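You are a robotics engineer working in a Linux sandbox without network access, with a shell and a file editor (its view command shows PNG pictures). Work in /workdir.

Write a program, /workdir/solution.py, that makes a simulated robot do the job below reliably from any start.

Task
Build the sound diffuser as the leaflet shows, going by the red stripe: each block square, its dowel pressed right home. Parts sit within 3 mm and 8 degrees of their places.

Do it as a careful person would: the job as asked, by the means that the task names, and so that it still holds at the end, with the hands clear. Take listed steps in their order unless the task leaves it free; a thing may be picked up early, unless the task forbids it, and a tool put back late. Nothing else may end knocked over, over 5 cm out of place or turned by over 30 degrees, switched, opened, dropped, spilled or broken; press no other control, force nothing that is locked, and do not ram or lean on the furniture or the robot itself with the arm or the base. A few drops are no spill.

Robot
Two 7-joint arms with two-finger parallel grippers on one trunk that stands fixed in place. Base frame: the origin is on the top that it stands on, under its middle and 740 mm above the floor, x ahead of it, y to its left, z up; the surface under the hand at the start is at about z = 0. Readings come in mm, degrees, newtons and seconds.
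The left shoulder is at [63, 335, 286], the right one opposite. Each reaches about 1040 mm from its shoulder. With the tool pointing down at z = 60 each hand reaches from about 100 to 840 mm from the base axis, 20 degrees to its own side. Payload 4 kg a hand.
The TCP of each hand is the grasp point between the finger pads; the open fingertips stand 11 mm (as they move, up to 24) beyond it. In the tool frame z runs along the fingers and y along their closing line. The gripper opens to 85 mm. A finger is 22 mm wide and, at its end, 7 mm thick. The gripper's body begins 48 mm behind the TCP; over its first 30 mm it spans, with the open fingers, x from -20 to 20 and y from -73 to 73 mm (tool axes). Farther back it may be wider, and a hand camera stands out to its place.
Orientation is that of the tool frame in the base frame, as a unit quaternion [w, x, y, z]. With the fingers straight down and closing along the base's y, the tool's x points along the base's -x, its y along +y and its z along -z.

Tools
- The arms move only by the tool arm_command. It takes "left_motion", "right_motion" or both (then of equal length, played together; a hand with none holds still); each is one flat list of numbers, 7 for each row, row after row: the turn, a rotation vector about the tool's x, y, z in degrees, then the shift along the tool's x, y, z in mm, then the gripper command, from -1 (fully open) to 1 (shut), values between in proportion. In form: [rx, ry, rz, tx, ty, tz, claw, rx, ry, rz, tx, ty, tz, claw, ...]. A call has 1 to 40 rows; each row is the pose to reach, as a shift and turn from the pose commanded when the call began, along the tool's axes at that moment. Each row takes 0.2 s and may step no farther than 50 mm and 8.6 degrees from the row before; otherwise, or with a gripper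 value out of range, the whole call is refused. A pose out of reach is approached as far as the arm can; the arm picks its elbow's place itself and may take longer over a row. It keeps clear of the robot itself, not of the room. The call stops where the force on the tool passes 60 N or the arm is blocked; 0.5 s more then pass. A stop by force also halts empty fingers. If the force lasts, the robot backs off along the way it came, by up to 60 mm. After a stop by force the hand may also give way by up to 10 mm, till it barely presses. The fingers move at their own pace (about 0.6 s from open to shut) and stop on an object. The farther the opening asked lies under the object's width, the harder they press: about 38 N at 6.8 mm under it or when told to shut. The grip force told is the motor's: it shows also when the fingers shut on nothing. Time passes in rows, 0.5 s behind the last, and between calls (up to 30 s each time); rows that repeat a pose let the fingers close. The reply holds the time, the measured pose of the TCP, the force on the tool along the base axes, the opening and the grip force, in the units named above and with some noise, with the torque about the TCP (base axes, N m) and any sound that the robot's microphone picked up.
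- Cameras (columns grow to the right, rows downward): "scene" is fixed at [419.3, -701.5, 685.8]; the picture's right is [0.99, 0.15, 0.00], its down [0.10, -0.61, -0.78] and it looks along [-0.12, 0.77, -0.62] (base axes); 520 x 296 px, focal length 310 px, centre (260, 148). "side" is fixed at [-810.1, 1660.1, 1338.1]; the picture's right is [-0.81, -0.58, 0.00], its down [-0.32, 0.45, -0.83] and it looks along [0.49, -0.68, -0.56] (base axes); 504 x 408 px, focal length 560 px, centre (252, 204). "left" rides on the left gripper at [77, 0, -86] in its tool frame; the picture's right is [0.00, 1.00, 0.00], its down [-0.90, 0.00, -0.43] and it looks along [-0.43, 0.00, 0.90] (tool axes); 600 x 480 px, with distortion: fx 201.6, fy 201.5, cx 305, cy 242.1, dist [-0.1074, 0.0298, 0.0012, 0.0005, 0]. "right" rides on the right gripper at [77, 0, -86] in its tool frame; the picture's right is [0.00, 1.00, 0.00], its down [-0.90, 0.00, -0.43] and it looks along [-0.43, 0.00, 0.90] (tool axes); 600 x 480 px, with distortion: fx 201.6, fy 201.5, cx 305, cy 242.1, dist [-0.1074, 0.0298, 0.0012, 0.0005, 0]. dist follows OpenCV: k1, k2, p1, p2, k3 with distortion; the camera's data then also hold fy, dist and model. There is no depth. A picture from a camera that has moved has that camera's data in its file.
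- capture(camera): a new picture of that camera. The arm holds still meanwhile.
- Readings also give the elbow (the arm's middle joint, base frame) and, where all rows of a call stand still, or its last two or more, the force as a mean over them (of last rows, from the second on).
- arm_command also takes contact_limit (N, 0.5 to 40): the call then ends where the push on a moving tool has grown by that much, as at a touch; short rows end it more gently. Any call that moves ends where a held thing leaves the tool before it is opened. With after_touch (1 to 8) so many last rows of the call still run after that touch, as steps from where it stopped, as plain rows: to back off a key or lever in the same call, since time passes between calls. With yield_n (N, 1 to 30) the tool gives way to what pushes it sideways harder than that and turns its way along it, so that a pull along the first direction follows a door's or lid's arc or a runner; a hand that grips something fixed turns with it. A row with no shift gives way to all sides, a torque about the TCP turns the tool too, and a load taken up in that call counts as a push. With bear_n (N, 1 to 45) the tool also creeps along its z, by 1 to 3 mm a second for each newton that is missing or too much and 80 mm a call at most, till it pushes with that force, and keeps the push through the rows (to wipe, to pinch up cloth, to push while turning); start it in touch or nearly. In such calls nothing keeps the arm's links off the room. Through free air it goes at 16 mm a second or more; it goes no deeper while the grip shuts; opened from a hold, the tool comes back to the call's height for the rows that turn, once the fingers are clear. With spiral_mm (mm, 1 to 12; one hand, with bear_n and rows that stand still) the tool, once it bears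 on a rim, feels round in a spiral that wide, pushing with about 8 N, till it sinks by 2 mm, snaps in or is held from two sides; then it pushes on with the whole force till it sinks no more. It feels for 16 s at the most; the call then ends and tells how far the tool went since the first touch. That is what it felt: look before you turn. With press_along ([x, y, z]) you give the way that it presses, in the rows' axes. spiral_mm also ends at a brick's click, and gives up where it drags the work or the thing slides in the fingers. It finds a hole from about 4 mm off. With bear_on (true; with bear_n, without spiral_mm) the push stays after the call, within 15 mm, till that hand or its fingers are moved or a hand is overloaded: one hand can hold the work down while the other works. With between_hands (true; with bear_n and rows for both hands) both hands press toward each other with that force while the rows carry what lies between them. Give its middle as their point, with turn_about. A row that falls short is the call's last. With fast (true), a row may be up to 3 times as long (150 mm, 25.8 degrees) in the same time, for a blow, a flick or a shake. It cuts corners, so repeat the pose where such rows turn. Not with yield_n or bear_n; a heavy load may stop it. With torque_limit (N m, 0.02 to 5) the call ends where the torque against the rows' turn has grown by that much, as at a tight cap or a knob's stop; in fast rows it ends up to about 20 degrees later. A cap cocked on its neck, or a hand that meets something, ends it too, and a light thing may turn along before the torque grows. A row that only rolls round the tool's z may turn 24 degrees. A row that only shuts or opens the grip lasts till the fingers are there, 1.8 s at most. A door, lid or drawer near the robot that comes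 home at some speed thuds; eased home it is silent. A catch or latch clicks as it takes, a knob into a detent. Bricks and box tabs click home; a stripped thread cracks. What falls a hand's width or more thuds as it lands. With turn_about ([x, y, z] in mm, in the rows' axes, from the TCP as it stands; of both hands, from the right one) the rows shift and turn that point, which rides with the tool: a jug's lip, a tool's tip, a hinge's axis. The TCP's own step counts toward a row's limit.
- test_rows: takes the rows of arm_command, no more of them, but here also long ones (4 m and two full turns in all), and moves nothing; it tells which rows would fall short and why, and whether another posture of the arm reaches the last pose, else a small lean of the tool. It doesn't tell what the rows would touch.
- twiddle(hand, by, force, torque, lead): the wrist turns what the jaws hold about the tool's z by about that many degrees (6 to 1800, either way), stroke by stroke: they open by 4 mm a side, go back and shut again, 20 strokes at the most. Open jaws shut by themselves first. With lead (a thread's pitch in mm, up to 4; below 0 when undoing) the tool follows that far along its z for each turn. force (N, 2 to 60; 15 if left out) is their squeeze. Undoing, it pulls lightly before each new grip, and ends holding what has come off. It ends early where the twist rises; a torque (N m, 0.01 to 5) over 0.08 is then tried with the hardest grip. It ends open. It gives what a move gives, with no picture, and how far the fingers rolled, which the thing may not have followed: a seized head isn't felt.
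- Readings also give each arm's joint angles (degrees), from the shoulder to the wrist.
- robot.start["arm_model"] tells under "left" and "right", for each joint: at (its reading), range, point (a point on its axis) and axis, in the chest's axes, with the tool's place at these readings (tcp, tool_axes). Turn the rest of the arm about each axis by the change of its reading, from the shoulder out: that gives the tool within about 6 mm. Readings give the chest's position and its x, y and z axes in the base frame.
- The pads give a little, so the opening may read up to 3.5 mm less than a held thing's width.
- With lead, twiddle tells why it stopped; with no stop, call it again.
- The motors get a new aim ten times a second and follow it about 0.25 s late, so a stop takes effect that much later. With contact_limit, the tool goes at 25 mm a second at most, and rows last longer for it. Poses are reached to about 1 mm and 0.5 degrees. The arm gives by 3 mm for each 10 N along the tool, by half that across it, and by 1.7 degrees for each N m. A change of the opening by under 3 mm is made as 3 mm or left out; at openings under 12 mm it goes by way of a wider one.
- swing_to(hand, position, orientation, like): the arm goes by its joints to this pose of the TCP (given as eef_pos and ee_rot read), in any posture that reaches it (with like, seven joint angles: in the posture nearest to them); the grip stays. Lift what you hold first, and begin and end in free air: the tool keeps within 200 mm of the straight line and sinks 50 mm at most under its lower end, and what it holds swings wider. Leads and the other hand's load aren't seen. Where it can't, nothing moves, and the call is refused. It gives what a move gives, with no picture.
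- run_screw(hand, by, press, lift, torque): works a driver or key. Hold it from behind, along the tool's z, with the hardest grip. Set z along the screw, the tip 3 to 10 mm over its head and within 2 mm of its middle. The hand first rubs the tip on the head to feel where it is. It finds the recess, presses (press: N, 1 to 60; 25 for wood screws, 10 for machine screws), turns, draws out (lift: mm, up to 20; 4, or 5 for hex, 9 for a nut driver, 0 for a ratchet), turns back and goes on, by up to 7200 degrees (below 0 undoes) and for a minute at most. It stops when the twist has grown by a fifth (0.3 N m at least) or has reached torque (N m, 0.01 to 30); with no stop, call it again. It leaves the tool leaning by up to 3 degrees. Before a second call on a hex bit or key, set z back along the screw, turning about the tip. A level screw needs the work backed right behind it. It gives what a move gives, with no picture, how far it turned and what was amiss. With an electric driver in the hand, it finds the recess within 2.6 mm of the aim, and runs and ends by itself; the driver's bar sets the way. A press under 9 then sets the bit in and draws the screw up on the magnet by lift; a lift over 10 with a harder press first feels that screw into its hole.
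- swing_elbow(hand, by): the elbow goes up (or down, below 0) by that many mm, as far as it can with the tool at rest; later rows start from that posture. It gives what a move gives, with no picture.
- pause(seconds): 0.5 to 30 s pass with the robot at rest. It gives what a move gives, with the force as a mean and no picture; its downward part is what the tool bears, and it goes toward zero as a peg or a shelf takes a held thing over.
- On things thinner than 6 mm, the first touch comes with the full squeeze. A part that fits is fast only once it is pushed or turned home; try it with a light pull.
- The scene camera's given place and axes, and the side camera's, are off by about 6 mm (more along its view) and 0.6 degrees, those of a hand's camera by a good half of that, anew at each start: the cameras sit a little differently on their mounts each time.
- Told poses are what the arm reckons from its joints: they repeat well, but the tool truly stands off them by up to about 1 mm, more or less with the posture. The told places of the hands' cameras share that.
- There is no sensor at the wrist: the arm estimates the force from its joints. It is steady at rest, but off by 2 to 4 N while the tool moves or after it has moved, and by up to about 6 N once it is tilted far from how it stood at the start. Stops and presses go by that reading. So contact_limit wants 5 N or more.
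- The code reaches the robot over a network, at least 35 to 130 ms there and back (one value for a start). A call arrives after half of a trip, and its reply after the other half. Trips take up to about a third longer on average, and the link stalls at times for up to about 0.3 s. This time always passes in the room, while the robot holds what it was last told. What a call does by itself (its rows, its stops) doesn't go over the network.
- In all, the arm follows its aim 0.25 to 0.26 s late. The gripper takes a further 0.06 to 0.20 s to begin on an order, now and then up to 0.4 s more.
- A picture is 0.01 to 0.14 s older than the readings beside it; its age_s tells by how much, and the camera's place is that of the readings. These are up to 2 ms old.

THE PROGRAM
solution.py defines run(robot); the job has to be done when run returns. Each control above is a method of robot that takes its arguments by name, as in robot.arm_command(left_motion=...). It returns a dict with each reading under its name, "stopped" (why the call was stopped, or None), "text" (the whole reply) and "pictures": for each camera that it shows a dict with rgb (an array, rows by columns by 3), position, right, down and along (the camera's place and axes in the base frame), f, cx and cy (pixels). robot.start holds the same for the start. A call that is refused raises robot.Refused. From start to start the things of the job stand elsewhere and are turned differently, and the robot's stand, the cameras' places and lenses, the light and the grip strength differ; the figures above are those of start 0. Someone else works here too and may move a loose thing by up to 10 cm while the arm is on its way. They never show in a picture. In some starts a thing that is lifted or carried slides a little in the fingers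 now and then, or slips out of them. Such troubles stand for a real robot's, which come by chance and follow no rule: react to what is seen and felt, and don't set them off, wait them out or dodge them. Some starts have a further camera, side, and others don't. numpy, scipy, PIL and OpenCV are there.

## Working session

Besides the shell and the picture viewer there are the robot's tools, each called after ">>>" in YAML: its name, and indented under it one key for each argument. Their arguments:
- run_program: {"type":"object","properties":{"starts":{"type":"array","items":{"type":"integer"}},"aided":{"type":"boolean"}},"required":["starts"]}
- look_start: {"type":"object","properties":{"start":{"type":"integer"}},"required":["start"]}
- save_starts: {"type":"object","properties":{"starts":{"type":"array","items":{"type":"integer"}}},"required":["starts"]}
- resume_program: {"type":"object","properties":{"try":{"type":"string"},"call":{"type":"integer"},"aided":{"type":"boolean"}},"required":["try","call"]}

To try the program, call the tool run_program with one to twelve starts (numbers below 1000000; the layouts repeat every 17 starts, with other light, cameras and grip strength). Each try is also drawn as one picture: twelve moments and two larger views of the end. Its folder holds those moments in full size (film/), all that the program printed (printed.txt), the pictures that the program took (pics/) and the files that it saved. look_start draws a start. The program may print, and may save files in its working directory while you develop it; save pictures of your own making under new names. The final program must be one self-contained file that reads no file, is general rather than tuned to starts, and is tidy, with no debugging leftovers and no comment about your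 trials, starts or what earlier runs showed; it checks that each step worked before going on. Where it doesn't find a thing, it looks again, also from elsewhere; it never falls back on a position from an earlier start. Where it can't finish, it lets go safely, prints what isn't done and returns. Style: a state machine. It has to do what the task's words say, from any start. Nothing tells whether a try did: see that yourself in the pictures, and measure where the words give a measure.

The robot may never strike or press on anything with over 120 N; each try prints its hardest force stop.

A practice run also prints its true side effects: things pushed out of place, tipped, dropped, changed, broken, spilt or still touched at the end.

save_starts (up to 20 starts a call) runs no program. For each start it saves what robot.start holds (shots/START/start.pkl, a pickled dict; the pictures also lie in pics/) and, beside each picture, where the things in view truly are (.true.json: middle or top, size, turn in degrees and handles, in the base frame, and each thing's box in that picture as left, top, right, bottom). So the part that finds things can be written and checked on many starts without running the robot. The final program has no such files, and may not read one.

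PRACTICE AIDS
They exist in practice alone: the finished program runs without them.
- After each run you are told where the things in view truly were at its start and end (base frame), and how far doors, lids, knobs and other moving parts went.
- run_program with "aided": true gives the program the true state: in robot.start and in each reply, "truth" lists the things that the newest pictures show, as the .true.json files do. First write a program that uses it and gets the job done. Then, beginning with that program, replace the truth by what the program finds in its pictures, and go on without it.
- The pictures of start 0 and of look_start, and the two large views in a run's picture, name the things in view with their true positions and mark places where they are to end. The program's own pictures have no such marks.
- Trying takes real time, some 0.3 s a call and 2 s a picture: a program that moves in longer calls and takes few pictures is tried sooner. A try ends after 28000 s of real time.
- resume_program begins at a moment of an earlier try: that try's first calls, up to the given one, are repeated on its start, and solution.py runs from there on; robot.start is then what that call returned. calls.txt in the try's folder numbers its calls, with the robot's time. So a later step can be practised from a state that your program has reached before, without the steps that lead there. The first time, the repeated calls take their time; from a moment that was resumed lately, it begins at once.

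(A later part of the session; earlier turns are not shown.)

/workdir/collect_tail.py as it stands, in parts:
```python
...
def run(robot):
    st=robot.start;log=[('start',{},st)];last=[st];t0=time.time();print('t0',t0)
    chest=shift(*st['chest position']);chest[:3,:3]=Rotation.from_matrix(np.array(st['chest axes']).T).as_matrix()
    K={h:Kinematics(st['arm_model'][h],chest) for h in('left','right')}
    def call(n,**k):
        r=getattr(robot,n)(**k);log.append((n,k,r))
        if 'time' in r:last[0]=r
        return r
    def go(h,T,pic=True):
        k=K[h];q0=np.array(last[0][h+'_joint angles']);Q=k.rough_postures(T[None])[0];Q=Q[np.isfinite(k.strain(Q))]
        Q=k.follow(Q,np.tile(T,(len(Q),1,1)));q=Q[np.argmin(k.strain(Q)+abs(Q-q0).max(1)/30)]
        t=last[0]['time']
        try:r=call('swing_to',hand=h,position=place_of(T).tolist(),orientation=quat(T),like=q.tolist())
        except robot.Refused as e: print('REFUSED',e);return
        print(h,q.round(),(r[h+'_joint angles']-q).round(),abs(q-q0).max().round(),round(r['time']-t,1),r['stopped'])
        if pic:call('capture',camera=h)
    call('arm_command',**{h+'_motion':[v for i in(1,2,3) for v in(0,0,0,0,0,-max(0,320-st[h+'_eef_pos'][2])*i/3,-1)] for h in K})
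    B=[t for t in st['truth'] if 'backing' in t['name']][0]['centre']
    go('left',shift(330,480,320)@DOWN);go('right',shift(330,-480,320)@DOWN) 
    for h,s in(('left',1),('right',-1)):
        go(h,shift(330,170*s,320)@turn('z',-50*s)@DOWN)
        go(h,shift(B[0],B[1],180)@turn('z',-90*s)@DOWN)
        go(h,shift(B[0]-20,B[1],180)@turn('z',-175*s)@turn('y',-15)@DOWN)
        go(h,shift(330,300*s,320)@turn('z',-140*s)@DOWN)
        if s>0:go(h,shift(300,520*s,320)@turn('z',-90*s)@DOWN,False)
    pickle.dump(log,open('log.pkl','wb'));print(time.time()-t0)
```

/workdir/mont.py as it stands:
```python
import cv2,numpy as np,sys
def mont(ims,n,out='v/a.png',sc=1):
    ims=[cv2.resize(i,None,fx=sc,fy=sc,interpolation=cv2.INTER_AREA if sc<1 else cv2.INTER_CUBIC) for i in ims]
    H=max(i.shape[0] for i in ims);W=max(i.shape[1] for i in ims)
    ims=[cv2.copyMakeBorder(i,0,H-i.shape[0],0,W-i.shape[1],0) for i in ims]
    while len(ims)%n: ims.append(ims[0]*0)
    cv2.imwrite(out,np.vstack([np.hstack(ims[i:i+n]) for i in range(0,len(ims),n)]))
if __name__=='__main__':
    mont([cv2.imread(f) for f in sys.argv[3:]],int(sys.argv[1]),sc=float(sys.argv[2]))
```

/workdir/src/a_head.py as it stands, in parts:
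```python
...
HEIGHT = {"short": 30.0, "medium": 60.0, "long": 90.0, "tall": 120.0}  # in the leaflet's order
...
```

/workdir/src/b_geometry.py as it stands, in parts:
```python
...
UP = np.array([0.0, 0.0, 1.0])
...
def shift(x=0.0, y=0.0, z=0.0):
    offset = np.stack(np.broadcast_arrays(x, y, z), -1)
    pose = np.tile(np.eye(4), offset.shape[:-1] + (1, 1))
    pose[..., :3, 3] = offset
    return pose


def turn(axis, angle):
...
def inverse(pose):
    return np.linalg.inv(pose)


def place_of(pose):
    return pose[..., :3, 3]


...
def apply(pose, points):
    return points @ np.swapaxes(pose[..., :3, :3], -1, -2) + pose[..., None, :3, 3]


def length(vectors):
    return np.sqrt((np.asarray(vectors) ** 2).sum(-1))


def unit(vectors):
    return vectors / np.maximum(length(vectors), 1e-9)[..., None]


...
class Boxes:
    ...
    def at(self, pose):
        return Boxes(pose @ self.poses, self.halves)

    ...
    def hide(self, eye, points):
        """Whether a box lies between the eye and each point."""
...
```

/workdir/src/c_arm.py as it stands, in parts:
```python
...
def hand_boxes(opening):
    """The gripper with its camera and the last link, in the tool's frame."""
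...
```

>>> run_program:
  starts: [1,2]
  aided: true

```text
start 1: the program ran to its end; ended at 50 s after 22 calls; force stops 0; side effects: none; picture: runs/005_start1/film.png
truly, at the start (base frame, mm): diffuser backing middle [312.0, -171.0, 10.0], turned 14.0 degrees; long block middle [289.0, 123.0, 59.0], turned -95.0 degrees; tall block middle [379.0, 165.0, 74.0], turned -95.0 degrees; short block middle [57.0, 112.0, 22.0], turned -104.0 degrees; medium block middle [200.0, 81.0, 44.0], turned -95.0 degrees; short block middle [124.0, -487.0, 22.0], turned -13.0 degrees; medium block middle [290.0, -380.0, 44.0], turned -90.0 degrees; long block middle [455.0, 71.0, 40.0], turned 88.0 degrees; short block middle [205.0, -330.0, 29.0], turned -90.0 degrees; tall block middle [497.0, -417.0, 20.0], turned -89.0 degrees; long block middle [375.0, -330.0, 59.0], turned -90.0 degrees; diffuser leaflet middle [566.0, -73.0, 133.0], turned -93.0 degrees; block rack middle [289.0, 123.0, 10.0], turned -95.0 degrees; block stand middle [290.0, -380.0, 10.0], turned -90.0 degrees
truly, at the end (base frame, mm): diffuser backing middle [312.0, -171.0, 10.0], turned 14.0 degrees; long block middle [289.0, 123.0, 59.0], turned -95.0 degrees; tall block middle [379.0, 165.0, 74.0], turned -95.0 degrees; short block middle [57.0, 112.0, 22.0], turned -104.0 degrees; medium block middle [200.0, 81.0, 44.0], turned -95.0 degrees; short block middle [124.0, -487.0, 22.0], turned -13.0 degrees; medium block middle [290.0, -380.0, 44.0], turned -90.0 degrees; long block middle [455.0, 71.0, 40.0], turned 88.0 degrees; short block middle [205.0, -330.0, 29.0], turned -90.0 degrees; tall block middle [497.0, -417.0, 20.0], turned -89.0 degrees; long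 block middle [375.0, -330.0, 59.0], turned -90.0 degrees; pink synthesizer lead middle [296.0, 481.0, 10.0]; block stand middle [290.0, -380.0, 10.0], turned -90.0 degrees; yellow synthesizer lead middle [297.0, 423.0, 10.0]; pink mini jack plug middle [419.0, 496.0, 13.0], turned -90.0 degrees; small lead board middle [320.0, 423.0, 4.0], turned -90.0 degrees
t0 1798105223.4973295
left [ -29.    1.    0.  104.    0.   76. -151.] [13. -0. 14.  0. -0. -0.  0.] 287.0 15.2 None
right [ -29.    1.    0.  104.    0.   76. -151.] [ 3. -0.  3.  0. -0. -0. -0.] 32.0 2.3 None
left [  31.    1.    0.  103.    0.   76. -160.] [-15.   1. -16.  -1.   1.   0.  -1.] 46.0 2.9 None
left [  63.   40.    0.   72.   -0.   68. -153.] [ 1.  0.  1.  0. -1.  0.  1.] 48.0 3.0 None
left [ 58.  44.   0.  67. -14.  77. -59.] [-1. -0. -1.  0.  1. -0. -1.] 94.0 5.5 None
left [  6.  -5.   0. 109.   0.  76. -46.] [ 6. -0.  6.  0.  0. -0. -0.] 51.0 3.2 None
left [-39.   0.   0. 104.   0.  76. -51.] [22. -0. 22.  0.  0.  0.  0.] 51.0 2.8 None
right [  31.    1.    0.  103.    0.   76. -160.] [-3.  0. -3. -0.  0. -0. -1.] 57.0 3.2 None
right [  32.    9.    0.  123.   -0.   48. -122.] [-1. -0. -1.  0.  1. -0. -1.] 39.0 2.8 None
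right [ 26.  16.   0. 117.  -9.  61. -26.] [-0. -0. -1.  0.  0. -0. -0.] 97.0 5.7 None
right [  6.  -5.   0. 109.   0.  76. -46.] [-1. -0. -0. -0. -0. -0.  0.] 20.0 1.9 None
54.58507204055786

start 2: the program ran to its end; ended at 52 s after 22 calls; force stops 0; side effects: none; picture: runs/005_start2/film.png
truly, at the start (base frame, mm): diffuser backing middle [292.0, -121.0, 10.0], turned -110.0 degrees; long block middle [290.0, 120.0, 59.0], turned -90.0 degrees; tall block middle [374.0, 309.0, 26.0], turned -88.0 degrees; short block middle [107.0, 192.0, 22.0], turned -141.0 degrees; medium block middle [205.0, 70.0, 44.0], turned -90.0 degrees; short block middle [110.0, -468.0, 22.0], turned 30.0 degrees; medium block middle [290.0, -380.0, 44.0], turned -90.0 degrees; long block middle [492.0, 109.0, 20.0], turned 103.0 degrees; short block middle [208.0, -248.0, 20.0], turned 177.0 degrees; tall block middle [375.0, -430.0, 74.0], turned -90.0 degrees; long block middle [461.0, -304.0, 40.0], turned 178.0 degrees; diffuser leaflet middle [576.0, -162.0, 133.0], turned -89.0 degrees; block stand middle [290.0, -380.0, 10.0], turned -90.0 degrees; block rack middle [290.0, 120.0, 10.0], turned -90.0 degrees
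truly, at the end (base frame, mm): diffuser backing middle [292.0, -121.0, 10.0], turned -110.0 degrees; long block middle [290.0, 120.0, 59.0], turned -90.0 degrees; tall block middle [374.0, 309.0, 26.0], turned -88.0 degrees; short block middle [107.0, 192.0, 22.0], turned -141.0 degrees; medium block middle [205.0, 70.0, 44.0], turned -90.0 degrees; short block middle [110.0, -468.0, 22.0], turned 30.0 degrees; medium block middle [290.0, -380.0, 44.0], turned -90.0 degrees; long block middle [492.0, 109.0, 20.0], turned 103.0 degrees; short block middle [208.0, -248.0, 20.0], turned 177.0 degrees; tall block middle [375.0, -430.0, 74.0], turned -90.0 degrees; long block middle [461.0, -304.0, 40.0], turned 178.0 degrees; pink synthesizer lead middle [296.0, 481.0, 10.0]; block stand middle [290.0, -380.0, 10.0], turned -90.0 degrees; yellow synthesizer lead middle [296.0, 423.0, 10.0]; pink mini jack plug middle [419.0, 496.0, 13.0], turned -90.0 degrees; small lead board middle [320.0, 423.0, 4.0], turned -90.0 degrees
t0 1798105224.236711
left [ -29.    1.    0.  104.    0.   76. -151.] [10. -0. 10.  0. -0. -0.  0.] 296.0 15.7 None
right [ -29.    1.    0.  104.   -0.   76. -151.] [ 5. -0.  5.  0. -0. -0.  0.] 33.0 2.4 None
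left [  31.    1.    0.  103.    0.   76. -160.] [-18.   0. -19.  -0.   1.  -0.  -1.] 50.0 3.2 None
left [  63.   33.    0.   85.   -0.   62. -153.] [ 1. -0.  1.  0. -1. -0.  0.] 51.0 3.4 None
left [ 57.  37.   0.  80. -14.  71. -56.] [-0.  0. -1. -0.  0. -0. -0.] 96.0 5.8 None
left [  6.  -5.   0. 108.   0.  76. -46.] [ 6. -0.  5.  0.  0.  0. -1.] 50.0 3.2 None
left [-38.   0.   0. 104.   0.  76. -51.] [20. -0. 21.  1. -0. -0.  0.] 51.0 3.0 None
right [  30.    1.    0.  103.   -0.   76. -160.] [-3.  0. -3. -0.  0.  0. -0.] 55.0 3.2 None
right [  42.   11.    0.  121.   -0.   48. -132.] [ 0.  0.  0. -0. -0.  0.  0.] 29.0 2.5 None
right [ 35.  17.   0. 115. -11.  60. -33.] [-2.  0. -2.  0.  1. -0. -1.] 98.0 5.9 None
right [  6.  -5.   0. 108.   0.  76. -46.] [ 6. -0.  5.  0.  0. -0. -0.] 27.0 2.3 None
55.861419916152954
```

```bash
cd /workdir; sed -i "/print(h,q.round()/d" collect_tail.py; sed -i "s/go('left',shift(330,480,320)@DOWN);go('right',shift(330,-480,320)@DOWN)/go('left',shift(330,480,320)@turn('z',60)@DOWN);go('right',shift(330,-480,320)@turn('z',-60)@DOWN)/; s/turn('z',-50\*s)/turn('z',0*s)/; s/turn('z',-90\*s)/turn('z',0*s)/; s/turn('z',-175\*s)/turn('z',90*s)/; s/turn('z',-140\*s)/turn('z',110*s)/; s/shift(300,520\*s,320)@turn('z',0\*s)/shift(300,520*s,320)@turn('z',110*s)/" collect_tail.py; cat src/a_head.py src/b_geometry.py src/c_arm.py collect_tail.py > solution.py
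```

```text
(no output)
```

>>> run_program:
  starts: [3,4,5,7,8,9,10,11,12,13,14,15]
  aided: true

```text
start 3: the program ran to its end; ended at 41 s after 22 calls; force stops 0; side effects: none; picture: runs/006_start3/film.png
truly, at the start (base frame, mm): diffuser backing middle [314.0, -132.0, 10.0], turned -111.0 degrees; long block middle [290.0, 120.0, 59.0], turned -90.0 degrees; tall block middle [492.0, 246.0, 20.0], turned 119.0 degrees; short block middle [139.0, 190.0, 20.0], turned -112.0 degrees; medium block middle [205.0, 70.0, 44.0], turned -90.0 degrees; short block middle [90.0, -453.0, 22.0], turned -17.0 degrees; medium block middle [299.0, -384.0, 44.0], turned -83.0 degrees; long block middle [375.0, 70.0, 59.0], turned -90.0 degrees; short block middle [209.0, -344.0, 29.0], turned -83.0 degrees; tall block middle [389.0, -424.0, 74.0], turned -83.0 degrees; long block middle [378.0, -324.0, 59.0], turned -83.0 degrees; diffuser leaflet middle [557.0, -134.0, 133.0], turned -89.0 degrees; block stand middle [299.0, -384.0, 10.0], turned -83.0 degrees; block rack middle [290.0, 120.0, 10.0], turned -90.0 degrees
truly, at the end (base frame, mm): diffuser backing middle [314.0, -132.0, 10.0], turned -111.0 degrees; long block middle [290.0, 120.0, 59.0], turned -90.0 degrees; tall block middle [492.0, 246.0, 20.0], turned 119.0 degrees; short block middle [139.0, 190.0, 20.0], turned -112.0 degrees; medium block middle [205.0, 70.0, 44.0], turned -90.0 degrees; short block middle [90.0, -453.0, 22.0], turned -17.0 degrees; medium block middle [299.0, -384.0, 44.0], turned -83.0 degrees; long block middle [375.0, 70.0, 59.0], turned -90.0 degrees; short block middle [209.0, -344.0, 29.0], turned -83.0 degrees; tall block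 middle [389.0, -424.0, 74.0], turned -83.0 degrees; long block middle [378.0, -324.0, 59.0], turned -83.0 degrees; pink synthesizer lead middle [296.0, 481.0, 10.0]; block stand middle [299.0, -384.0, 10.0], turned -83.0 degrees; yellow synthesizer lead middle [297.0, 423.0, 10.0]; pink mini jack plug middle [419.0, 496.0, 13.0], turned -90.0 degrees; small lead board middle [320.0, 423.0, 4.0], turned -90.0 degrees
t0 1798105336.8551521
53.31300759315491

start 4: the program ran to its end; ended at 52 s after 22 calls; force stops 0; side effects: none; picture: runs/006_start4/film.png
truly, at the start (base frame, mm): diffuser backing middle [302.0, -81.0, 10.0], turned -57.0 degrees; long block middle [290.0, 170.0, 59.0], turned -90.0 degrees; tall block middle [291.0, 335.0, 25.0], turned 92.0 degrees; short block middle [94.0, 221.0, 22.0], turned -164.0 degrees; medium block middle [205.0, 120.0, 44.0], turned -90.0 degrees; short block middle [158.0, -385.0, 21.0], turned 42.0 degrees; medium block middle [289.0, -331.0, 44.0], turned -86.0 degrees; long block middle [477.0, 198.0, 20.0], turned -45.0 degrees; short block middle [201.0, -287.0, 29.0], turned -86.0 degrees; tall block middle [492.0, -387.0, 20.0], turned 92.0 degrees; long block middle [370.0, -275.0, 59.0], turned -86.0 degrees; diffuser leaflet middle [574.0, -66.0, 133.0], turned -90.0 degrees; block stand middle [289.0, -331.0, 10.0], turned -86.0 degrees; block rack middle [290.0, 170.0, 10.0], turned -90.0 degrees
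truly, at the end (base frame, mm): diffuser backing middle [302.0, -81.0, 10.0], turned -57.0 degrees; long block middle [290.0, 170.0, 59.0], turned -90.0 degrees; tall block middle [291.0, 335.0, 25.0], turned 92.0 degrees; short block middle [94.0, 221.0, 22.0], turned -164.0 degrees; medium block middle [205.0, 120.0, 44.0], turned -90.0 degrees; short block middle [158.0, -385.0, 21.0], turned 42.0 degrees; medium block middle [289.0, -331.0, 44.0], turned -86.0 degrees; long block middle [477.0, 198.0, 20.0], turned -45.0 degrees; short block middle [201.0, -287.0, 29.0], turned -86.0 degrees; tall block middle [492.0, -387.0, 20.0], turned 92.0 degrees; long block middle [370.0, -275.0, 59.0], turned -86.0 degrees; pink synthesizer lead middle [296.0, 531.0, 10.0]; yellow synthesizer lead middle [297.0, 473.0, 10.0]; block stand middle [289.0, -331.0, 10.0], turned -86.0 degrees; small lead board middle [320.0, 473.0, 4.0], turned -90.0 degrees; red synthesizer lead middle [296.0, 415.0, 10.0]
t0 1798105338.0841365
63.21372699737549

start 5: the program ran to its end; ended at 52 s after 22 calls; force stops 0; side effects: none; picture: runs/006_start5/film.png
truly, at the start (base frame, mm): diffuser backing middle [294.0, 181.0, 10.0], turned 80.0 degrees; long block middle [290.0, 420.0, 59.0], turned -90.0 degrees; tall block middle [375.0, 470.0, 74.0], turned -90.0 degrees; short block middle [85.0, 475.0, 22.0], turned 170.0 degrees; medium block middle [205.0, 370.0, 44.0], turned -90.0 degrees; short block middle [93.0, -112.0, 22.0], turned 13.0 degrees; medium block middle [310.0, -83.0, 44.0], turned -92.0 degrees; long block middle [375.0, 370.0, 59.0], turned -90.0 degrees; short block middle [227.0, -30.0, 29.0], turned -92.0 degrees; tall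 block middle [393.0, -136.0, 74.0], turned -92.0 degrees; long block middle [411.0, 75.0, 20.0], turned -23.0 degrees; diffuser leaflet middle [560.0, 147.0, 133.0], turned -92.0 degrees; block rack middle [290.0, 420.0, 10.0], turned -90.0 degrees; block stand middle [310.0, -83.0, 10.0], turned -92.0 degrees; red mini jack plug middle [419.0, 650.0, 13.0], turned -90.0 degrees; red mini jack plug middle [419.0, 680.0, 13.0], turned -90.0 degrees
truly, at the end (base frame, mm): diffuser backing middle [294.0, 181.0, 10.0], turned 80.0 degrees; long block middle [290.0, 420.0, 59.0], turned -90.0 degrees; tall block middle [375.0, 470.0, 74.0], turned -90.0 degrees; short block middle [85.0, 475.0, 22.0], turned 170.0 degrees; medium block middle [205.0, 370.0, 44.0], turned -90.0 degrees; short block middle [93.0, -112.0, 22.0], turned 13.0 degrees; medium block middle [310.0, -83.0, 44.0], turned -92.0 degrees; long block middle [375.0, 370.0, 59.0], turned -90.0 degrees; short block middle [227.0, -30.0, 29.0], turned -92.0 degrees; tall block middle [393.0, -136.0, 74.0], turned -92.0 degrees; long block middle [411.0, 75.0, 20.0], turned -23.0 degrees; block rack middle [290.0, 420.0, 10.0], turned -90.0 degrees; red synthesizer lead middle [296.0, 665.0, 10.0]; red mini jack plug middle [419.0, 650.0, 13.0], turned -90.0 degrees; red mini jack plug middle [419.0, 680.0, 13.0], turned -90.0 degrees; yellow synthesizer lead middle [297.0, 723.0, 10.0]
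t0 1798105336.8942966
62.165931701660156

start 7: the program ran to its end; ended at 54 s after 22 calls; force stops 0; side effects: none; picture: runs/006_start7/film.png
truly, at the start (base frame, mm): diffuser backing middle [274.0, -133.0, 10.0], turned -91.0 degrees; long block middle [290.0, 120.0, 59.0], turned -90.0 degrees; tall block middle [522.0, 198.0, 20.0], turned 127.0 degrees; short block middle [65.0, 180.0, 22.0], turned 73.0 degrees; medium block middle [205.0, 70.0, 44.0], turned -90.0 degrees; short block middle [205.0, -506.0, 20.0], turned 51.0 degrees; medium block middle [290.0, -380.0, 44.0], turned -90.0 degrees; long block middle [353.0, -3.0, 34.0], turned 89.0 degrees; short block middle [177.0, -278.0, 19.0], turned -174.0 degrees; tall block middle [375.0, -430.0, 74.0], turned -90.0 degrees; long block middle [454.0, -304.0, 41.0], turned 87.0 degrees; diffuser leaflet middle [566.0, -160.0, 133.0], turned -90.0 degrees; block rack middle [290.0, 120.0, 10.0], turned -90.0 degrees; block stand middle [290.0, -380.0, 10.0], turned -90.0 degrees
truly, at the end (base frame, mm): diffuser backing middle [274.0, -133.0, 10.0], turned -91.0 degrees; long block middle [290.0, 120.0, 59.0], turned -90.0 degrees; tall block middle [522.0, 198.0, 20.0], turned 127.0 degrees; short block middle [65.0, 180.0, 22.0], turned 73.0 degrees; medium block middle [205.0, 70.0, 44.0], turned -90.0 degrees; short block middle [205.0, -506.0, 20.0], turned 51.0 degrees; medium block middle [290.0, -380.0, 44.0], turned -90.0 degrees; long block middle [353.0, -3.0, 34.0], turned 89.0 degrees; short block middle [177.0, -278.0, 19.0], turned -174.0 degrees; tall block middle [375.0, -430.0, 74.0], turned -90.0 degrees; long block middle [454.0,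 -304.0, 41.0], turned 87.0 degrees; pink synthesizer lead middle [296.0, 481.0, 10.0]; block stand middle [290.0, -380.0, 10.0], turned -90.0 degrees; yellow synthesizer lead middle [297.0, 423.0, 10.0]; pink mini jack plug middle [419.0, 496.0, 13.0], turned -90.0 degrees; small lead board middle [320.0, 423.0, 4.0], turned -90.0 degrees
t0 1798105336.8803453
66.58268857002258

start 8: the program ran to its end; ended at 52 s after 22 calls; force stops 0; side effects: none; picture: runs/006_start8/film.png
truly, at the start (base frame, mm): diffuser backing middle [289.0, -144.0, 10.0], turned 4.0 degrees; long block middle [286.0, 128.0, 59.0], turned -90.0 degrees; tall block middle [371.0, 178.0, 74.0], turned -90.0 degrees; short block middle [66.0, 184.0, 22.0], turned 87.0 degrees; medium block middle [201.0, 78.0, 44.0], turned -90.0 degrees; short block middle [116.0, -421.0, 22.0], turned 45.0 degrees; medium block middle [290.0, -380.0, 44.0], turned -90.0 degrees; long block middle [371.0, 78.0, 59.0], turned -90.0 degrees; short block middle [246.0, -273.0, 22.0], turned -89.0 degrees; tall block middle [375.0, -430.0, 74.0], turned -90.0 degrees; long block middle [438.0, -238.0, 20.0], turned 74.0 degrees; diffuser leaflet middle [577.0, -143.0, 133.0], turned -90.0 degrees; block stand middle [290.0, -380.0, 10.0], turned -90.0 degrees; block rack middle [286.0, 128.0, 10.0], turned -90.0 degrees
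truly, at the end (base frame, mm): diffuser backing middle [289.0, -144.0, 10.0], turned 4.0 degrees; long block middle [286.0, 128.0, 59.0], turned -90.0 degrees; tall block middle [371.0, 178.0, 74.0], turned -90.0 degrees; short block middle [66.0, 184.0, 22.0], turned 87.0 degrees; medium block middle [201.0, 78.0, 44.0], turned -90.0 degrees; short block middle [116.0, -421.0, 22.0], turned 45.0 degrees; medium block middle [290.0, -380.0, 44.0], turned -90.0 degrees; long block middle [371.0, 78.0, 59.0], turned -90.0 degrees; short block middle [246.0, -273.0, 22.0], turned -89.0 degrees; tall block middle [375.0, -430.0, 74.0], turned -90.0 degrees; long block middle [438.0, -238.0, 20.0], turned 74.0 degrees; pink synthesizer lead middle [296.0, 481.0, 10.0]; block stand middle [290.0, -380.0, 10.0], turned -90.0 degrees; yellow synthesizer lead middle [296.0, 423.0, 10.0]; pink mini jack plug middle [419.0, 496.0, 13.0], turned -90.0 degrees; small lead board middle [320.0, 423.0, 4.0], turned -90.0 degrees
t0 1798105372.945802
61.01315665245056

start 9: the program ran to its end; ended at 54 s after 22 calls; force stops 0; side effects: none; picture: runs/006_start9/film.png
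truly, at the start (base frame, mm): diffuser backing middle [257.0, -129.0, 10.0], turned -178.0 degrees; long block middle [290.0, 120.0, 59.0], turned -90.0 degrees; tall block middle [375.0, 170.0, 74.0], turned -90.0 degrees; short block middle [52.0, 157.0, 22.0], turned 62.0 degrees; medium block middle [214.0, -4.0, 27.0], turned -76.0 degrees; short block middle [139.0, -380.0, 20.0], turned 70.0 degrees; medium block middle [291.0, -391.0, 44.0], turned -94.0 degrees; long block middle [375.0, 70.0, 59.0], turned -90.0 degrees; short block middle [209.0, -336.0, 29.0], turned -94.0 degrees; tall block middle [513.0, -371.0, 22.0], turned 85.0 degrees; long block middle [379.0, -346.0, 59.0], turned -94.0 degrees; diffuser leaflet middle [570.0, -147.0, 133.0], turned -95.0 degrees; block stand middle [291.0, -391.0, 10.0], turned -94.0 degrees; block rack middle [290.0, 120.0, 10.0], turned -90.0 degrees
truly, at the end (base frame, mm): diffuser backing middle [257.0, -129.0, 10.0], turned -178.0 degrees; long block middle [290.0, 120.0, 59.0], turned -90.0 degrees; tall block middle [375.0, 170.0, 74.0], turned -90.0 degrees; short block middle [52.0, 157.0, 22.0], turned 62.0 degrees; medium block middle [214.0, -4.0, 27.0], turned -76.0 degrees; short block middle [139.0, -380.0, 20.0], turned 70.0 degrees; medium block middle [291.0, -391.0, 44.0], turned -94.0 degrees; long block middle [375.0, 70.0, 59.0], turned -90.0 degrees; short block middle [209.0, -336.0, 29.0], turned -94.0 degrees; tall block middle [513.0, -371.0, 22.0], turned 85.0 degrees; long block middle [379.0, -346.0, 59.0], turned -94.0 degrees; pink synthesizer lead middle [296.0, 481.0, 10.0]; yellow synthesizer lead middle [296.0, 423.0, 10.0]; block stand middle [291.0, -391.0, 10.0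], turned -94.0 degrees; pink mini jack plug middle [419.0, 496.0, 13.0], turned -90.0 degrees; small lead board middle [320.0, 423.0, 4.0], turned -90.0 degrees
t0 1798105372.5632734
61.09002900123596

start 10: the program ran to its end; ended at 51 s after 22 calls; force stops 0; side effects: none; picture: runs/006_start10/film.png
truly, at the start (base frame, mm): diffuser backing middle [225.0, -117.0, 10.0], turned -90.0 degrees; long block middle [282.0, 110.0, 59.0], turned -95.0 degrees; tall block middle [371.0, 153.0, 74.0], turned -95.0 degrees; short block middle [70.0, 149.0, 22.0], turned 145.0 degrees; medium block middle [193.0, 0.0, 36.0], turned 5.0 degrees; short block middle [104.0, -491.0, 22.0], turned -172.0 degrees; medium block middle [290.0, -380.0, 44.0], turned -90.0 degrees; long block middle [362.0, 53.0, 59.0], turned -95.0 degrees; short block middle [184.0, -256.0, 19.0], turned -8.0 degrees; tall block middle [469.0, -532.0, 20.0], turned 22.0 degrees; long block middle [375.0, -330.0, 59.0], turned -90.0 degrees; block stand middle [290.0, -380.0, 10.0], turned -90.0 degrees; diffuser leaflet middle [559.0, -91.0, 133.0], turned -84.0 degrees; block rack middle [282.0, 110.0, 10.0], turned -95.0 degrees
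truly, at the end (base frame, mm): diffuser backing middle [225.0, -117.0, 10.0], turned -90.0 degrees; long block middle [282.0, 110.0, 59.0], turned -95.0 degrees; tall block middle [371.0, 153.0, 74.0], turned -95.0 degrees; short block middle [70.0, 149.0, 22.0], turned 145.0 degrees; medium block middle [193.0, 0.0, 36.0], turned 5.0 degrees; short block middle [104.0, -491.0, 22.0], turned -172.0 degrees; medium block middle [290.0, -380.0, 44.0], turned -90.0 degrees; long block middle [362.0, 53.0, 59.0], turned -95.0 degrees; short block middle [184.0, -256.0, 19.0], turned -8.0 degrees; tall block middle [469.0, -532.0, 20.0], turned 22.0 degrees; long block middle [375.0, -330.0, 59.0], turned -90.0 degrees; pink synthesizer lead middle [296.0, 481.0, 10.0]; block stand middle [290.0, -380.0, 10.0], turned -90.0 degrees; yellow synthesizer lead middle [297.0, 423.0, 10.0]; pink mini jack plug middle [419.0, 496.0, 13.0], turned -90.0 degrees; small lead board middle [320.0, 423.0, 4.0], turned -90.0 degrees
t0 1798105371.821777
59.35173225402832

start 11: the program ran to its end; ended at 51 s after 22 calls; force stops 0; side effects: none; picture: runs/006_start11/film.png
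truly, at the start (base frame, mm): diffuser backing middle [321.0, -170.0, 10.0], turned -5.0 degrees; long block middle [290.0, 120.0, 59.0], turned -90.0 degrees; tall block middle [501.0, 177.0, 20.0], turned -104.0 degrees; short block middle [198.0, 255.0, 20.0], turned -124.0 degrees; medium block middle [221.0, -29.0, 20.0], turned 155.0 degrees; short block middle [119.0, -467.0, 22.0], turned -91.0 degrees; medium block middle [290.0, -380.0, 44.0], turned -90.0 degrees; long block middle [375.0, 70.0, 59.0], turned -90.0 degrees; short block middle [205.0, -330.0, 29.0], turned -90.0 degrees; tall block middle [507.0, -421.0, 20.0], turned 103.0 degrees; long block middle [462.0, -371.0, 20.0], turned 97.0 degrees; diffuser leaflet middle [573.0, -118.0, 133.0], turned -89.0 degrees; block stand middle [290.0, -380.0, 10.0], turned -90.0 degrees; block rack middle [290.0, 120.0, 10.0], turned -90.0 degrees
truly, at the end (base frame, mm): diffuser backing middle [321.0, -170.0, 10.0], turned -5.0 degrees; long block middle [290.0, 120.0, 59.0], turned -90.0 degrees; tall block middle [501.0, 177.0, 20.0], turned -104.0 degrees; short block middle [198.0, 255.0, 20.0], turned -124.0 degrees; medium block middle [221.0, -29.0, 20.0], turned 155.0 degrees; short block middle [119.0, -467.0, 22.0], turned -91.0 degrees; medium block middle [290.0, -380.0, 44.0], turned -90.0 degrees; long block middle [375.0, 70.0, 59.0], turned -90.0 degrees; short block middle [205.0, -330.0, 29.0], turned -90.0 degrees; tall block middle [507.0, -421.0, 20.0], turned 103.0 degrees; long block middle [462.0, -371.0, 20.0], turned 97.0 degrees; pink synthesizer lead middle [296.0, 481.0, 10.0]; block stand middle [290.0, -380.0, 10.0], turned -90.0 degrees; yellow synthesizer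 lead middle [297.0, 423.0, 10.0]; pink mini jack plug middle [419.0, 496.0, 13.0], turned -90.0 degrees; small lead board middle [320.0, 423.0, 4.0], turned -90.0 degrees
t0 1798105411.590663
53.60952949523926

start 12: the program ran to its end; ended at 41 s after 22 calls; force stops 0; side effects: none; picture: runs/006_start12/film.png
truly, at the start (base frame, mm): diffuser backing middle [270.0, -35.0, 10.0], turned -91.0 degrees; long block middle [286.0, 211.0, 59.0], turned -100.0 degrees; tall block middle [500.0, 253.0, 20.0], turned 80.0 degrees; short block middle [176.0, 301.0, 28.0], turned 139.0 degrees; medium block middle [213.0, 102.0, 28.0], turned 175.0 degrees; short block middle [186.0, -413.0, 20.0], turned -180.0 degrees; medium block middle [290.0, -280.0, 44.0], turned -90.0 degrees; long block middle [361.0, 147.0, 59.0], turned -100.0 degrees; short block middle [205.0, -230.0, 29.0], turned -90.0 degrees; tall block middle [499.0, -316.0, 20.0], turned 101.0 degrees; long block middle [453.0, -219.0, 42.0], turned 87.0 degrees; diffuser leaflet middle [567.0, -66.0, 133.0], turned -93.0 degrees; block rack middle [286.0, 211.0, 10.0], turned -100.0 degrees; block stand middle [290.0, -280.0, 10.0], turned -90.0 degrees
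truly, at the end (base frame, mm): diffuser backing middle [270.0, -35.0, 10.0], turned -91.0 degrees; long block middle [286.0, 211.0, 59.0], turned -100.0 degrees; tall block middle [500.0, 253.0, 20.0], turned 80.0 degrees; short block middle [176.0, 301.0, 28.0], turned 139.0 degrees; medium block middle [213.0, 102.0, 28.0], turned 175.0 degrees; short block middle [186.0, -413.0, 20.0], turned -180.0 degrees; medium block middle [290.0, -280.0, 44.0], turned -90.0 degrees; long block middle [361.0, 147.0, 59.0], turned -100.0 degrees; short block middle [205.0, -230.0, 29.0], turned -90.0 degrees; tall block middle [499.0, -316.0, 20.0], turned 101.0 degrees; long block middle [453.0, -219.0, 42.0], turned 87.0 degrees; yellow synthesizer lead middle [297.0, 523.0, 10.0]; block stand middle [290.0, -280.0, 10.0], turned -90.0 degrees; red synthesizer lead middle [296.0, 465.0, 10.0]; small lead board middle [320.0, 523.0, 4.0], turned -90.0 degrees; pink synthesizer lead middle [296.0, 581.0, 10.0]
t0 1798105372.710965
50.49588656425476

start 13: the program ran to its end; ended at 40 s after 22 calls; force stops 0; side effects: none; picture: runs/006_start13/film.png
truly, at the start (base frame, mm): diffuser backing middle [303.0, 42.0, 10.0], turned -64.0 degrees; long block middle [273.0, 282.0, 59.0], turned -90.0 degrees; tall block middle [476.0, 350.0, 20.0], turned -89.0 degrees; short block middle [190.0, 382.0, 21.0], turned 154.0 degrees; medium block middle [188.0, 232.0, 44.0], turned -90.0 degrees; short block middle [94.0, -236.0, 22.0], turned -69.0 degrees; medium block middle [290.0, -230.0, 44.0], turned -90.0 degrees; long block middle [469.0, 208.0, 22.0], turned 85.0 degrees; short block middle [220.0, -108.0, 20.0], turned 105.0 degrees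; tall block middle [375.0, -280.0, 74.0], turned -90.0 degrees; long block middle [375.0, -180.0, 59.0], turned -90.0 degrees; diffuser leaflet middle [565.0, -22.0, 133.0], turned -84.0 degrees; block stand middle [290.0, -230.0, 10.0], turned -90.0 degrees; block rack middle [273.0, 282.0, 10.0], turned -90.0 degrees; red mini jack plug middle [419.0, 500.0, 13.0], turned -90.0 degrees; red mini jack plug middle [419.0, 530.0, 13.0], turned -90.0 degrees
truly, at the end (base frame, mm): diffuser backing middle [303.0, 42.0, 10.0], turned -64.0 degrees; long block middle [273.0, 282.0, 59.0], turned -90.0 degrees; tall block middle [476.0, 350.0, 20.0], turned -89.0 degrees; short block middle [190.0, 382.0, 21.0], turned 154.0 degrees; medium block middle [188.0, 232.0, 44.0], turned -90.0 degrees; short block middle [94.0, -236.0, 22.0], turned -69.0 degrees; medium block middle [290.0, -230.0, 44.0], turned -90.0 degrees; long block middle [469.0, 208.0, 22.0], turned 85.0 degrees; short block middle [220.0, -108.0, 20.0], turned 105.0 degrees; tall block middle [375.0, -280.0, 74.0], turned -90.0 degrees; long block middle [375.0, -180.0, 59.0], turned -90.0 degrees; red synthesizer lead middle [296.0, 515.0, 10.0]; yellow synthesizer lead middle [297.0, 573.0, 10.0]; block stand middle [290.0, -230.0, 10.0], turned -90.0 degrees; small lead board middle [320.0, 573.0, 4.0], turned -90.0 degrees; red mini jack plug middle [419.0, 530.0, 13.0], turned -90.0 degrees
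t0 1798105406.5964653
49.679649114608765

start 14: the program ran to its end; ended at 39 s after 22 calls; force stops 0; side effects: none; picture: runs/006_start14/film.png
truly, at the start (base frame, mm): diffuser backing middle [320.0, -30.0, 10.0], turned 166.0 degrees; long block middle [290.0, 220.0, 59.0], turned -90.0 degrees; tall block middle [366.0, 410.0, 27.0], turned 17.0 degrees; short block middle [168.0, 322.0, 19.0], turned -44.0 degrees; medium block middle [205.0, 170.0, 44.0], turned -90.0 degrees; short block middle [219.0, -415.0, 22.0], turned 73.0 degrees; medium block middle [282.0, -280.0, 44.0], turned -89.0 degrees; long block middle [375.0, 170.0, 59.0], turned -90.0 degrees; short block middle [196.0, -232.0, 29.0], turned -89.0 degrees; tall block middle [344.0, -452.0, 20.0], turned 177.0 degrees; long block middle [366.0, -229.0, 59.0], turned -89.0 degrees; diffuser leaflet middle [575.0, 85.0, 133.0], turned -89.0 degrees; block stand middle [282.0, -280.0, 10.0], turned -89.0 degrees; block rack middle [290.0, 220.0, 10.0], turned -90.0 degrees
truly, at the end (base frame, mm): diffuser backing middle [320.0, -30.0, 10.0], turned 166.0 degrees; long block middle [290.0, 220.0, 59.0], turned -90.0 degrees; tall block middle [366.0, 410.0, 27.0], turned 17.0 degrees; short block middle [168.0, 322.0, 19.0], turned -44.0 degrees; medium block middle [205.0, 170.0, 44.0], turned -90.0 degrees; short block middle [219.0, -415.0, 22.0], turned 73.0 degrees; medium block middle [282.0, -280.0, 44.0], turned -89.0 degrees; long block middle [375.0, 170.0, 59.0], turned -90.0 degrees; short block middle [196.0, -232.0, 29.0], turned -89.0 degrees; tall block middle [344.0, -452.0, 20.0], turned 177.0 degrees; long block middle [366.0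, -229.0, 59.0], turned -89.0 degrees; yellow synthesizer lead middle [297.0, 523.0, 10.0]; block stand middle [282.0, -280.0, 10.0], turned -89.0 degrees; red synthesizer lead middle [294.0, 468.0, 10.0]; small lead board middle [320.0, 523.0, 4.0], turned -90.0 degrees; pink synthesizer lead middle [296.0, 581.0, 10.0]
t0 1798105412.7748945
47.5318398475647

start 15: the program ran to its end; ended at 54 s after 22 calls; force stops 0; side effects: none; picture: runs/006_start15/film.png
truly, at the start (base frame, mm): diffuser backing middle [223.0, -111.0, 10.0], turned -179.0 degrees; long block middle [290.0, 120.0, 59.0], turned -90.0 degrees; tall block middle [303.0, 294.0, 26.0], turned 177.0 degrees; short block middle [63.0, 179.0, 22.0], turned -81.0 degrees; medium block middle [205.0, 70.0, 44.0], turned -90.0 degrees; short block middle [108.0, -432.0, 22.0], turned -76.0 degrees; medium block middle [290.0, -380.0, 44.0], turned -90.0 degrees; long block middle [375.0, 70.0, 59.0], turned -90.0 degrees; short block middle [257.0, -264.0, 19.0], turned -143.0 degrees; tall block middle [344.0, -559.0, 20.0], turned 178.0 degrees; long block middle [375.0, -330.0, 59.0], turned -90.0 degrees; diffuser leaflet middle [562.0, -178.0, 133.0], turned -96.0 degrees; block stand middle [290.0, -380.0, 10.0], turned -90.0 degrees; block rack middle [290.0, 120.0, 10.0], turned -90.0 degrees
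truly, at the end (base frame, mm): diffuser backing middle [223.0, -111.0, 10.0], turned -179.0 degrees; long block middle [290.0, 120.0, 59.0], turned -90.0 degrees; tall block middle [303.0, 294.0, 26.0], turned 177.0 degrees; short block middle [63.0, 179.0, 22.0], turned -81.0 degrees; medium block middle [205.0, 70.0, 44.0], turned -90.0 degrees; short block middle [108.0, -432.0, 22.0], turned -76.0 degrees; medium block middle [290.0, -380.0, 44.0], turned -90.0 degrees; long block middle [375.0, 70.0, 59.0], turned -90.0 degrees; short block middle [257.0, -264.0, 19.0], turned -143.0 degrees; tall block middle [344.0, -559.0, 20.0], turned 178.0 degrees; long block middle [375.0, -330.0, 59.0], turned -90.0 degrees; pink synthesizer lead middle [296.0, 481.0, 10.0]; block stand middle [290.0, -380.0, 10.0], turned -90.0 degrees; yellow synthesizer lead middle [296.0, 423.0, 10.0]; pink mini jack plug middle [419.0, 496.0, 13.0], turned -90.0 degrees; small lead board middle [320.0, 423.0, 4.0], turned -90.0 degrees
t0 1798105412.502029
55.43370842933655
```

```bash
cd /workdir; cat > src/d_view.py <<'E'
# ---------------------------------------------------------------------------------- pictures

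NOMINAL_MOUNT = shift(77, 0, -86) @ turn("y", -25.57) @ turn("z", 90)  # the camera on the tool


class HandCamera:
    """What is learnt about a hand's camera: how it truly sits, and its colour cast."""

    def __init__(self):
        self.mount_error = np.eye(4)
        self.cast = None


class View:
    """One picture of a hand's camera."""

    def __init__(self, picture, camera, opening):
        self.camera, self.picture = camera, picture
        self.told_pose = shift(*picture["position"])
        axes = np.array([picture["right"], picture["down"], picture["along"]]).T
        self.told_pose[:3, :3] = Rotation.from_matrix(axes).as_matrix()
        self.tool = self.told_pose @ inverse(NOMINAL_MOUNT)
        self.rgb = cv2.GaussianBlur(picture["rgb"].astype(np.float32), (0, 0), 0.7)
        self.size = np.array(self.rgb.shape[1::-1])
        self.clear = np.ones(self.rgb.shape[:2], np.uint8)
        fingers = hand_boxes(opening).at(self.tool)
        for corners in fingers.corners()[:9]:
            self.cover(corners)

    @property
    def pose(self):
        return self.told_pose @ self.camera.mount_error

    @property
    def eye(self):
        return place_of(self.pose)

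    def project(self, points, pose=None):
        """Pixels (column, row) of points; those behind the camera fall far outside the picture."""
        pose, lens = self.pose if pose is None else pose, self.picture
        local = (points - place_of(pose)) @ pose[:3, :3]
        depth = np.maximum(local[..., 2], 0.35 * length(local[..., :2]) + 1e-6)
        x, y = local[..., 0] / depth, local[..., 1] / depth
        k1, k2, p1, p2, k3 = lens.get("dist", np.zeros(5))
        rr = x * x + y * y
        radial = 1 + rr * (k1 + rr * (k2 + rr * k3))
        column = (x * radial + 2 * p1 * x * y + p2 * (rr + 2 * x * x)) * lens["f"]
        row = (y * radial + 2 * p2 * x * y + p1 * (rr + 2 * y * y)) * lens.get("fy", lens["f"])
        return np.stack([column + lens["cx"] - 0.5, row + lens["cy"] - 0.5], -1)

    def outline(self, corners):
        return cv2.convexHull(np.rint(self.project(corners)).astype(np.int32))

    def cover(self, corners):
        """Marks the part of the picture that a convex body hides."""
        cv2.fillConvexPoly(self.clear, self.outline(corners), 0)

    def nearest(self, image, pixels):
        column, row = np.moveaxis(np.clip(np.rint(pixels), 0, self.size - 1).astype(int), -1, 0)
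        return image[row, column]

E
cat > data.py <<'E'
import pickle,glob,numpy as np
def load(run):
    log=pickle.load(open(run+'/log.pkl','rb'));T={};P=[]
    for n,k,r in log:
        for t in r.get('truth',[]):
            if 'centre' in t and not any(t['name']==a and np.linalg.norm(np.array(b)-t['centre'])<8 for a,b in T): T[(t['name'],tuple(t['centre']))]=t
        for c,p in r['pictures'].items():
            if c in('left','right'):P.append((c,p))
    return log[0][2],P,list(T.values())
RUNS=sorted(glob.glob('runs/00[56]_*'),key=lambda s:int(s.split('start')[1]))
E
cat src/[a-d]_*.py > lib0.py; cat > m4.py <<'E'
from lib0 import *
from data import *
from mont import mont
S={}
for run in RUNS:
    st,P,T=load(run);cam=HandCamera()
    for c,p in P:
        v=View(p,cam,85);v.clear[[0,-1]]=0;v.clear[:,[0,-1]]=0
        g=np.stack(np.meshgrid(np.arange(0,620,10),np.arange(-650,650,10),[0.]),-1).reshape(-1,3);u=v.project(g);g=g[v.nearest(v.clear,u)>0];px=v.nearest(v.rgb,v.project(g))
        L=np.log(px+4);rb=L[:,0]-L[:,2];ok=(rb<.1)&(px[:,1]>60)&(px.max(1)<245);cast=np.median(L[ok]-L[ok].mean(1,keepdims=True),0)
        S.setdefault('cast',[]).append(np.r_[cast,np.median(px[ok,1])])
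        occ=Boxes()
        for t in T:
            if t['name'].endswith('block'): occ=occ+Boxes((shift(*t['centre'])@turn('z',t['yaw']))[None],np.array([t['size']])/2+3 if t['tilt']==0 else np.array([[1,1,.7]])*(t['size'][2]/2+15))
        def add(n,X,nrm=UP):
            u=v.project(X);ok=(v.nearest(v.clear,u)>0)&~occ.hide(v.eye,X+nrm*4)
            S.setdefault(n,[]).append((np.log(v.nearest(v.rgb,u)+4)-cast)[ok])
        S.setdefault('table',[]).append((L-cast)[ok][::30])
        for t in T:
            if 'yaw' not in t: continue
            F=shift(*t['centre'][:2],0)@turn('z',t['yaw']);r=lambda n:np.random.uniform(-1,1,(n,3))
            if t['name'].endswith('block') and t['tilt']==0:
                k=t['name'].split()[0];half=np.array([20,20,HEIGHT[k]/2]);F=F@shift(z=t['centre'][2]+6.5)
                for nrm in np.r_[np.eye(3),-np.eye(3)]:
                    N=F[:3,:3]@nrm;X=apply(F,nrm*half+r(20)*(half-11)*(1-abs(nrm)))
                    if unit(v.eye-X[0])@N>.5: add(k,X,N)
            if 'backing' in t['name']:
                add('wood',apply(F,r(60)*[90,8,0]+[0,68,20]));add('red',apply(F,r(10)*[40,0,0]+[0,-77,20]))
            if t['name'] in('block rack','block stand'): add('wood',apply(F,r(60)*[70,65,0]+[0,0,20]))
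C=np.array(S.pop('cast'));print(C.mean(0),C.std(0),C.min(0),C.max(0));print(C[:24].round(2).T)
col=dict(short=(0,220,255),medium=(200,200,0),long=(0,100,255),tall=(255,0,255),wood=(0,160,0),red=(0,0,255),table=(255,150,150))
ims=[np.zeros((700,700,3),np.uint8) for _ in range(2)]
A=[(n,l) for n in S for l in np.concatenate(S[n])[np.random.permutation(sum(map(len,S[n])))[:9000]]]
for i in np.random.permutation(len(A)):
    n,l=A[i];a=l[0]-l[1];b=l[1]-l[2]
    cv2.circle(ims[0],(int(300+a*250),int(600-b*250)),0,col[n]);cv2.circle(ims[1],(int(300+a*250),int(690-(l[0]-2.5)*200)),0,col[n])
for a in np.arange(-1,2.1,.25):
    for im in ims: cv2.putText(im,f'{a:g}',(int(300+a*250),695),0,.35,(255,)*3);cv2.line(im,(int(300+a*250),670),(int(300+a*250),685),(255,)*3)
    cv2.putText(ims[0],f'_{a:g}',(0,int(600-a*250)),0,.35,(255,)*3)
for a in np.arange(3,6,.5):cv2.putText(ims[1],f'_{a:g}',(0,int(690-(a-2.5)*200)),0,.35,(255,)*3)
mont(ims,2)
st,P,T=load(RUNS[7]);mont([p['rgb'][:340,:,::-1]//(2-View(p,cam,85).clear[:340,:,None]) for c,p in P[2:11]],3,'v/b.png',.9)
E
python3 m4.py
```

```text
[-2.4152242e-03  1.2106009e-02 -9.5704747e-03  1.5357350e+02] [2.0363754e-02 7.7454806e-03 1.9993220e-02 1.8879486e+01] [-5.20062447e-02 -3.07226181e-03 -5.50518036e-02  1.07700386e+02] [3.2847881e-02 2.7641535e-02 3.1095505e-02 2.1748572e+02]
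[[-2.0000e-02  1.0000e-02  2.0000e-02 -1.0000e-02  2.0000e-02 -1.0000e-02
  -1.0000e-02  2.0000e-02 -1.0000e-02 -1.0000e-02 -2.0000e-02 -1.0000e-02
  -1.0000e-02  3.0000e-02  3.0000e-02 -0.0000e+00  3.0000e-02  1.0000e-02
   0.0000e+00  3.0000e-02  1.0000e-02  1.0000e-02  0.0000e+00  0.0000e+00]
 [-0.0000e+00  1.0000e-02  1.0000e-02 -0.0000e+00  1.0000e-02  1.0000e-02
   1.0000e-02  1.0000e-02 -0.0000e+00 -0.0000e+00 -0.0000e+00 -0.0000e+00
   1.0000e-02  1.0000e-02  1.0000e-02  1.0000e-02  1.0000e-02  1.0000e-02
   1.0000e-02  1.0000e-02  1.0000e-02  1.0000e-02  1.0000e-02  1.0000e-02]
 [ 2.0000e-02 -2.0000e-02 -3.0000e-02  2.0000e-02 -3.0000e-02 -0.0000e+00
   0.0000e+00 -3.0000e-02  1.0000e-02  1.0000e-02  2.0000e-02  1.0000e-02
  -0.0000e+00 -4.0000e-02 -4.0000e-02 -1.0000e-02 -4.0000e-02 -2.0000e-02
  -1.0000e-02 -4.0000e-02 -2.0000e-02 -2.0000e-02 -1.0000e-02 -1.0000e-02]
 [ 1.6010e+02  1.5652e+02  1.7641e+02  1.5499e+02  1.6723e+02  1.5274e+02
   1.5742e+02  1.7510e+02  1.3980e+02  1.4970e+02  1.5148e+02  1.5399e+02
   1.4405e+02  1.7059e+02  1.3742e+02  1.5996e+02  1.5514e+02  1.4176e+02
   1.5012e+02  1.6303e+02  1.5204e+02  1.3838e+02  1.3725e+02  1.4466e+02]]
```

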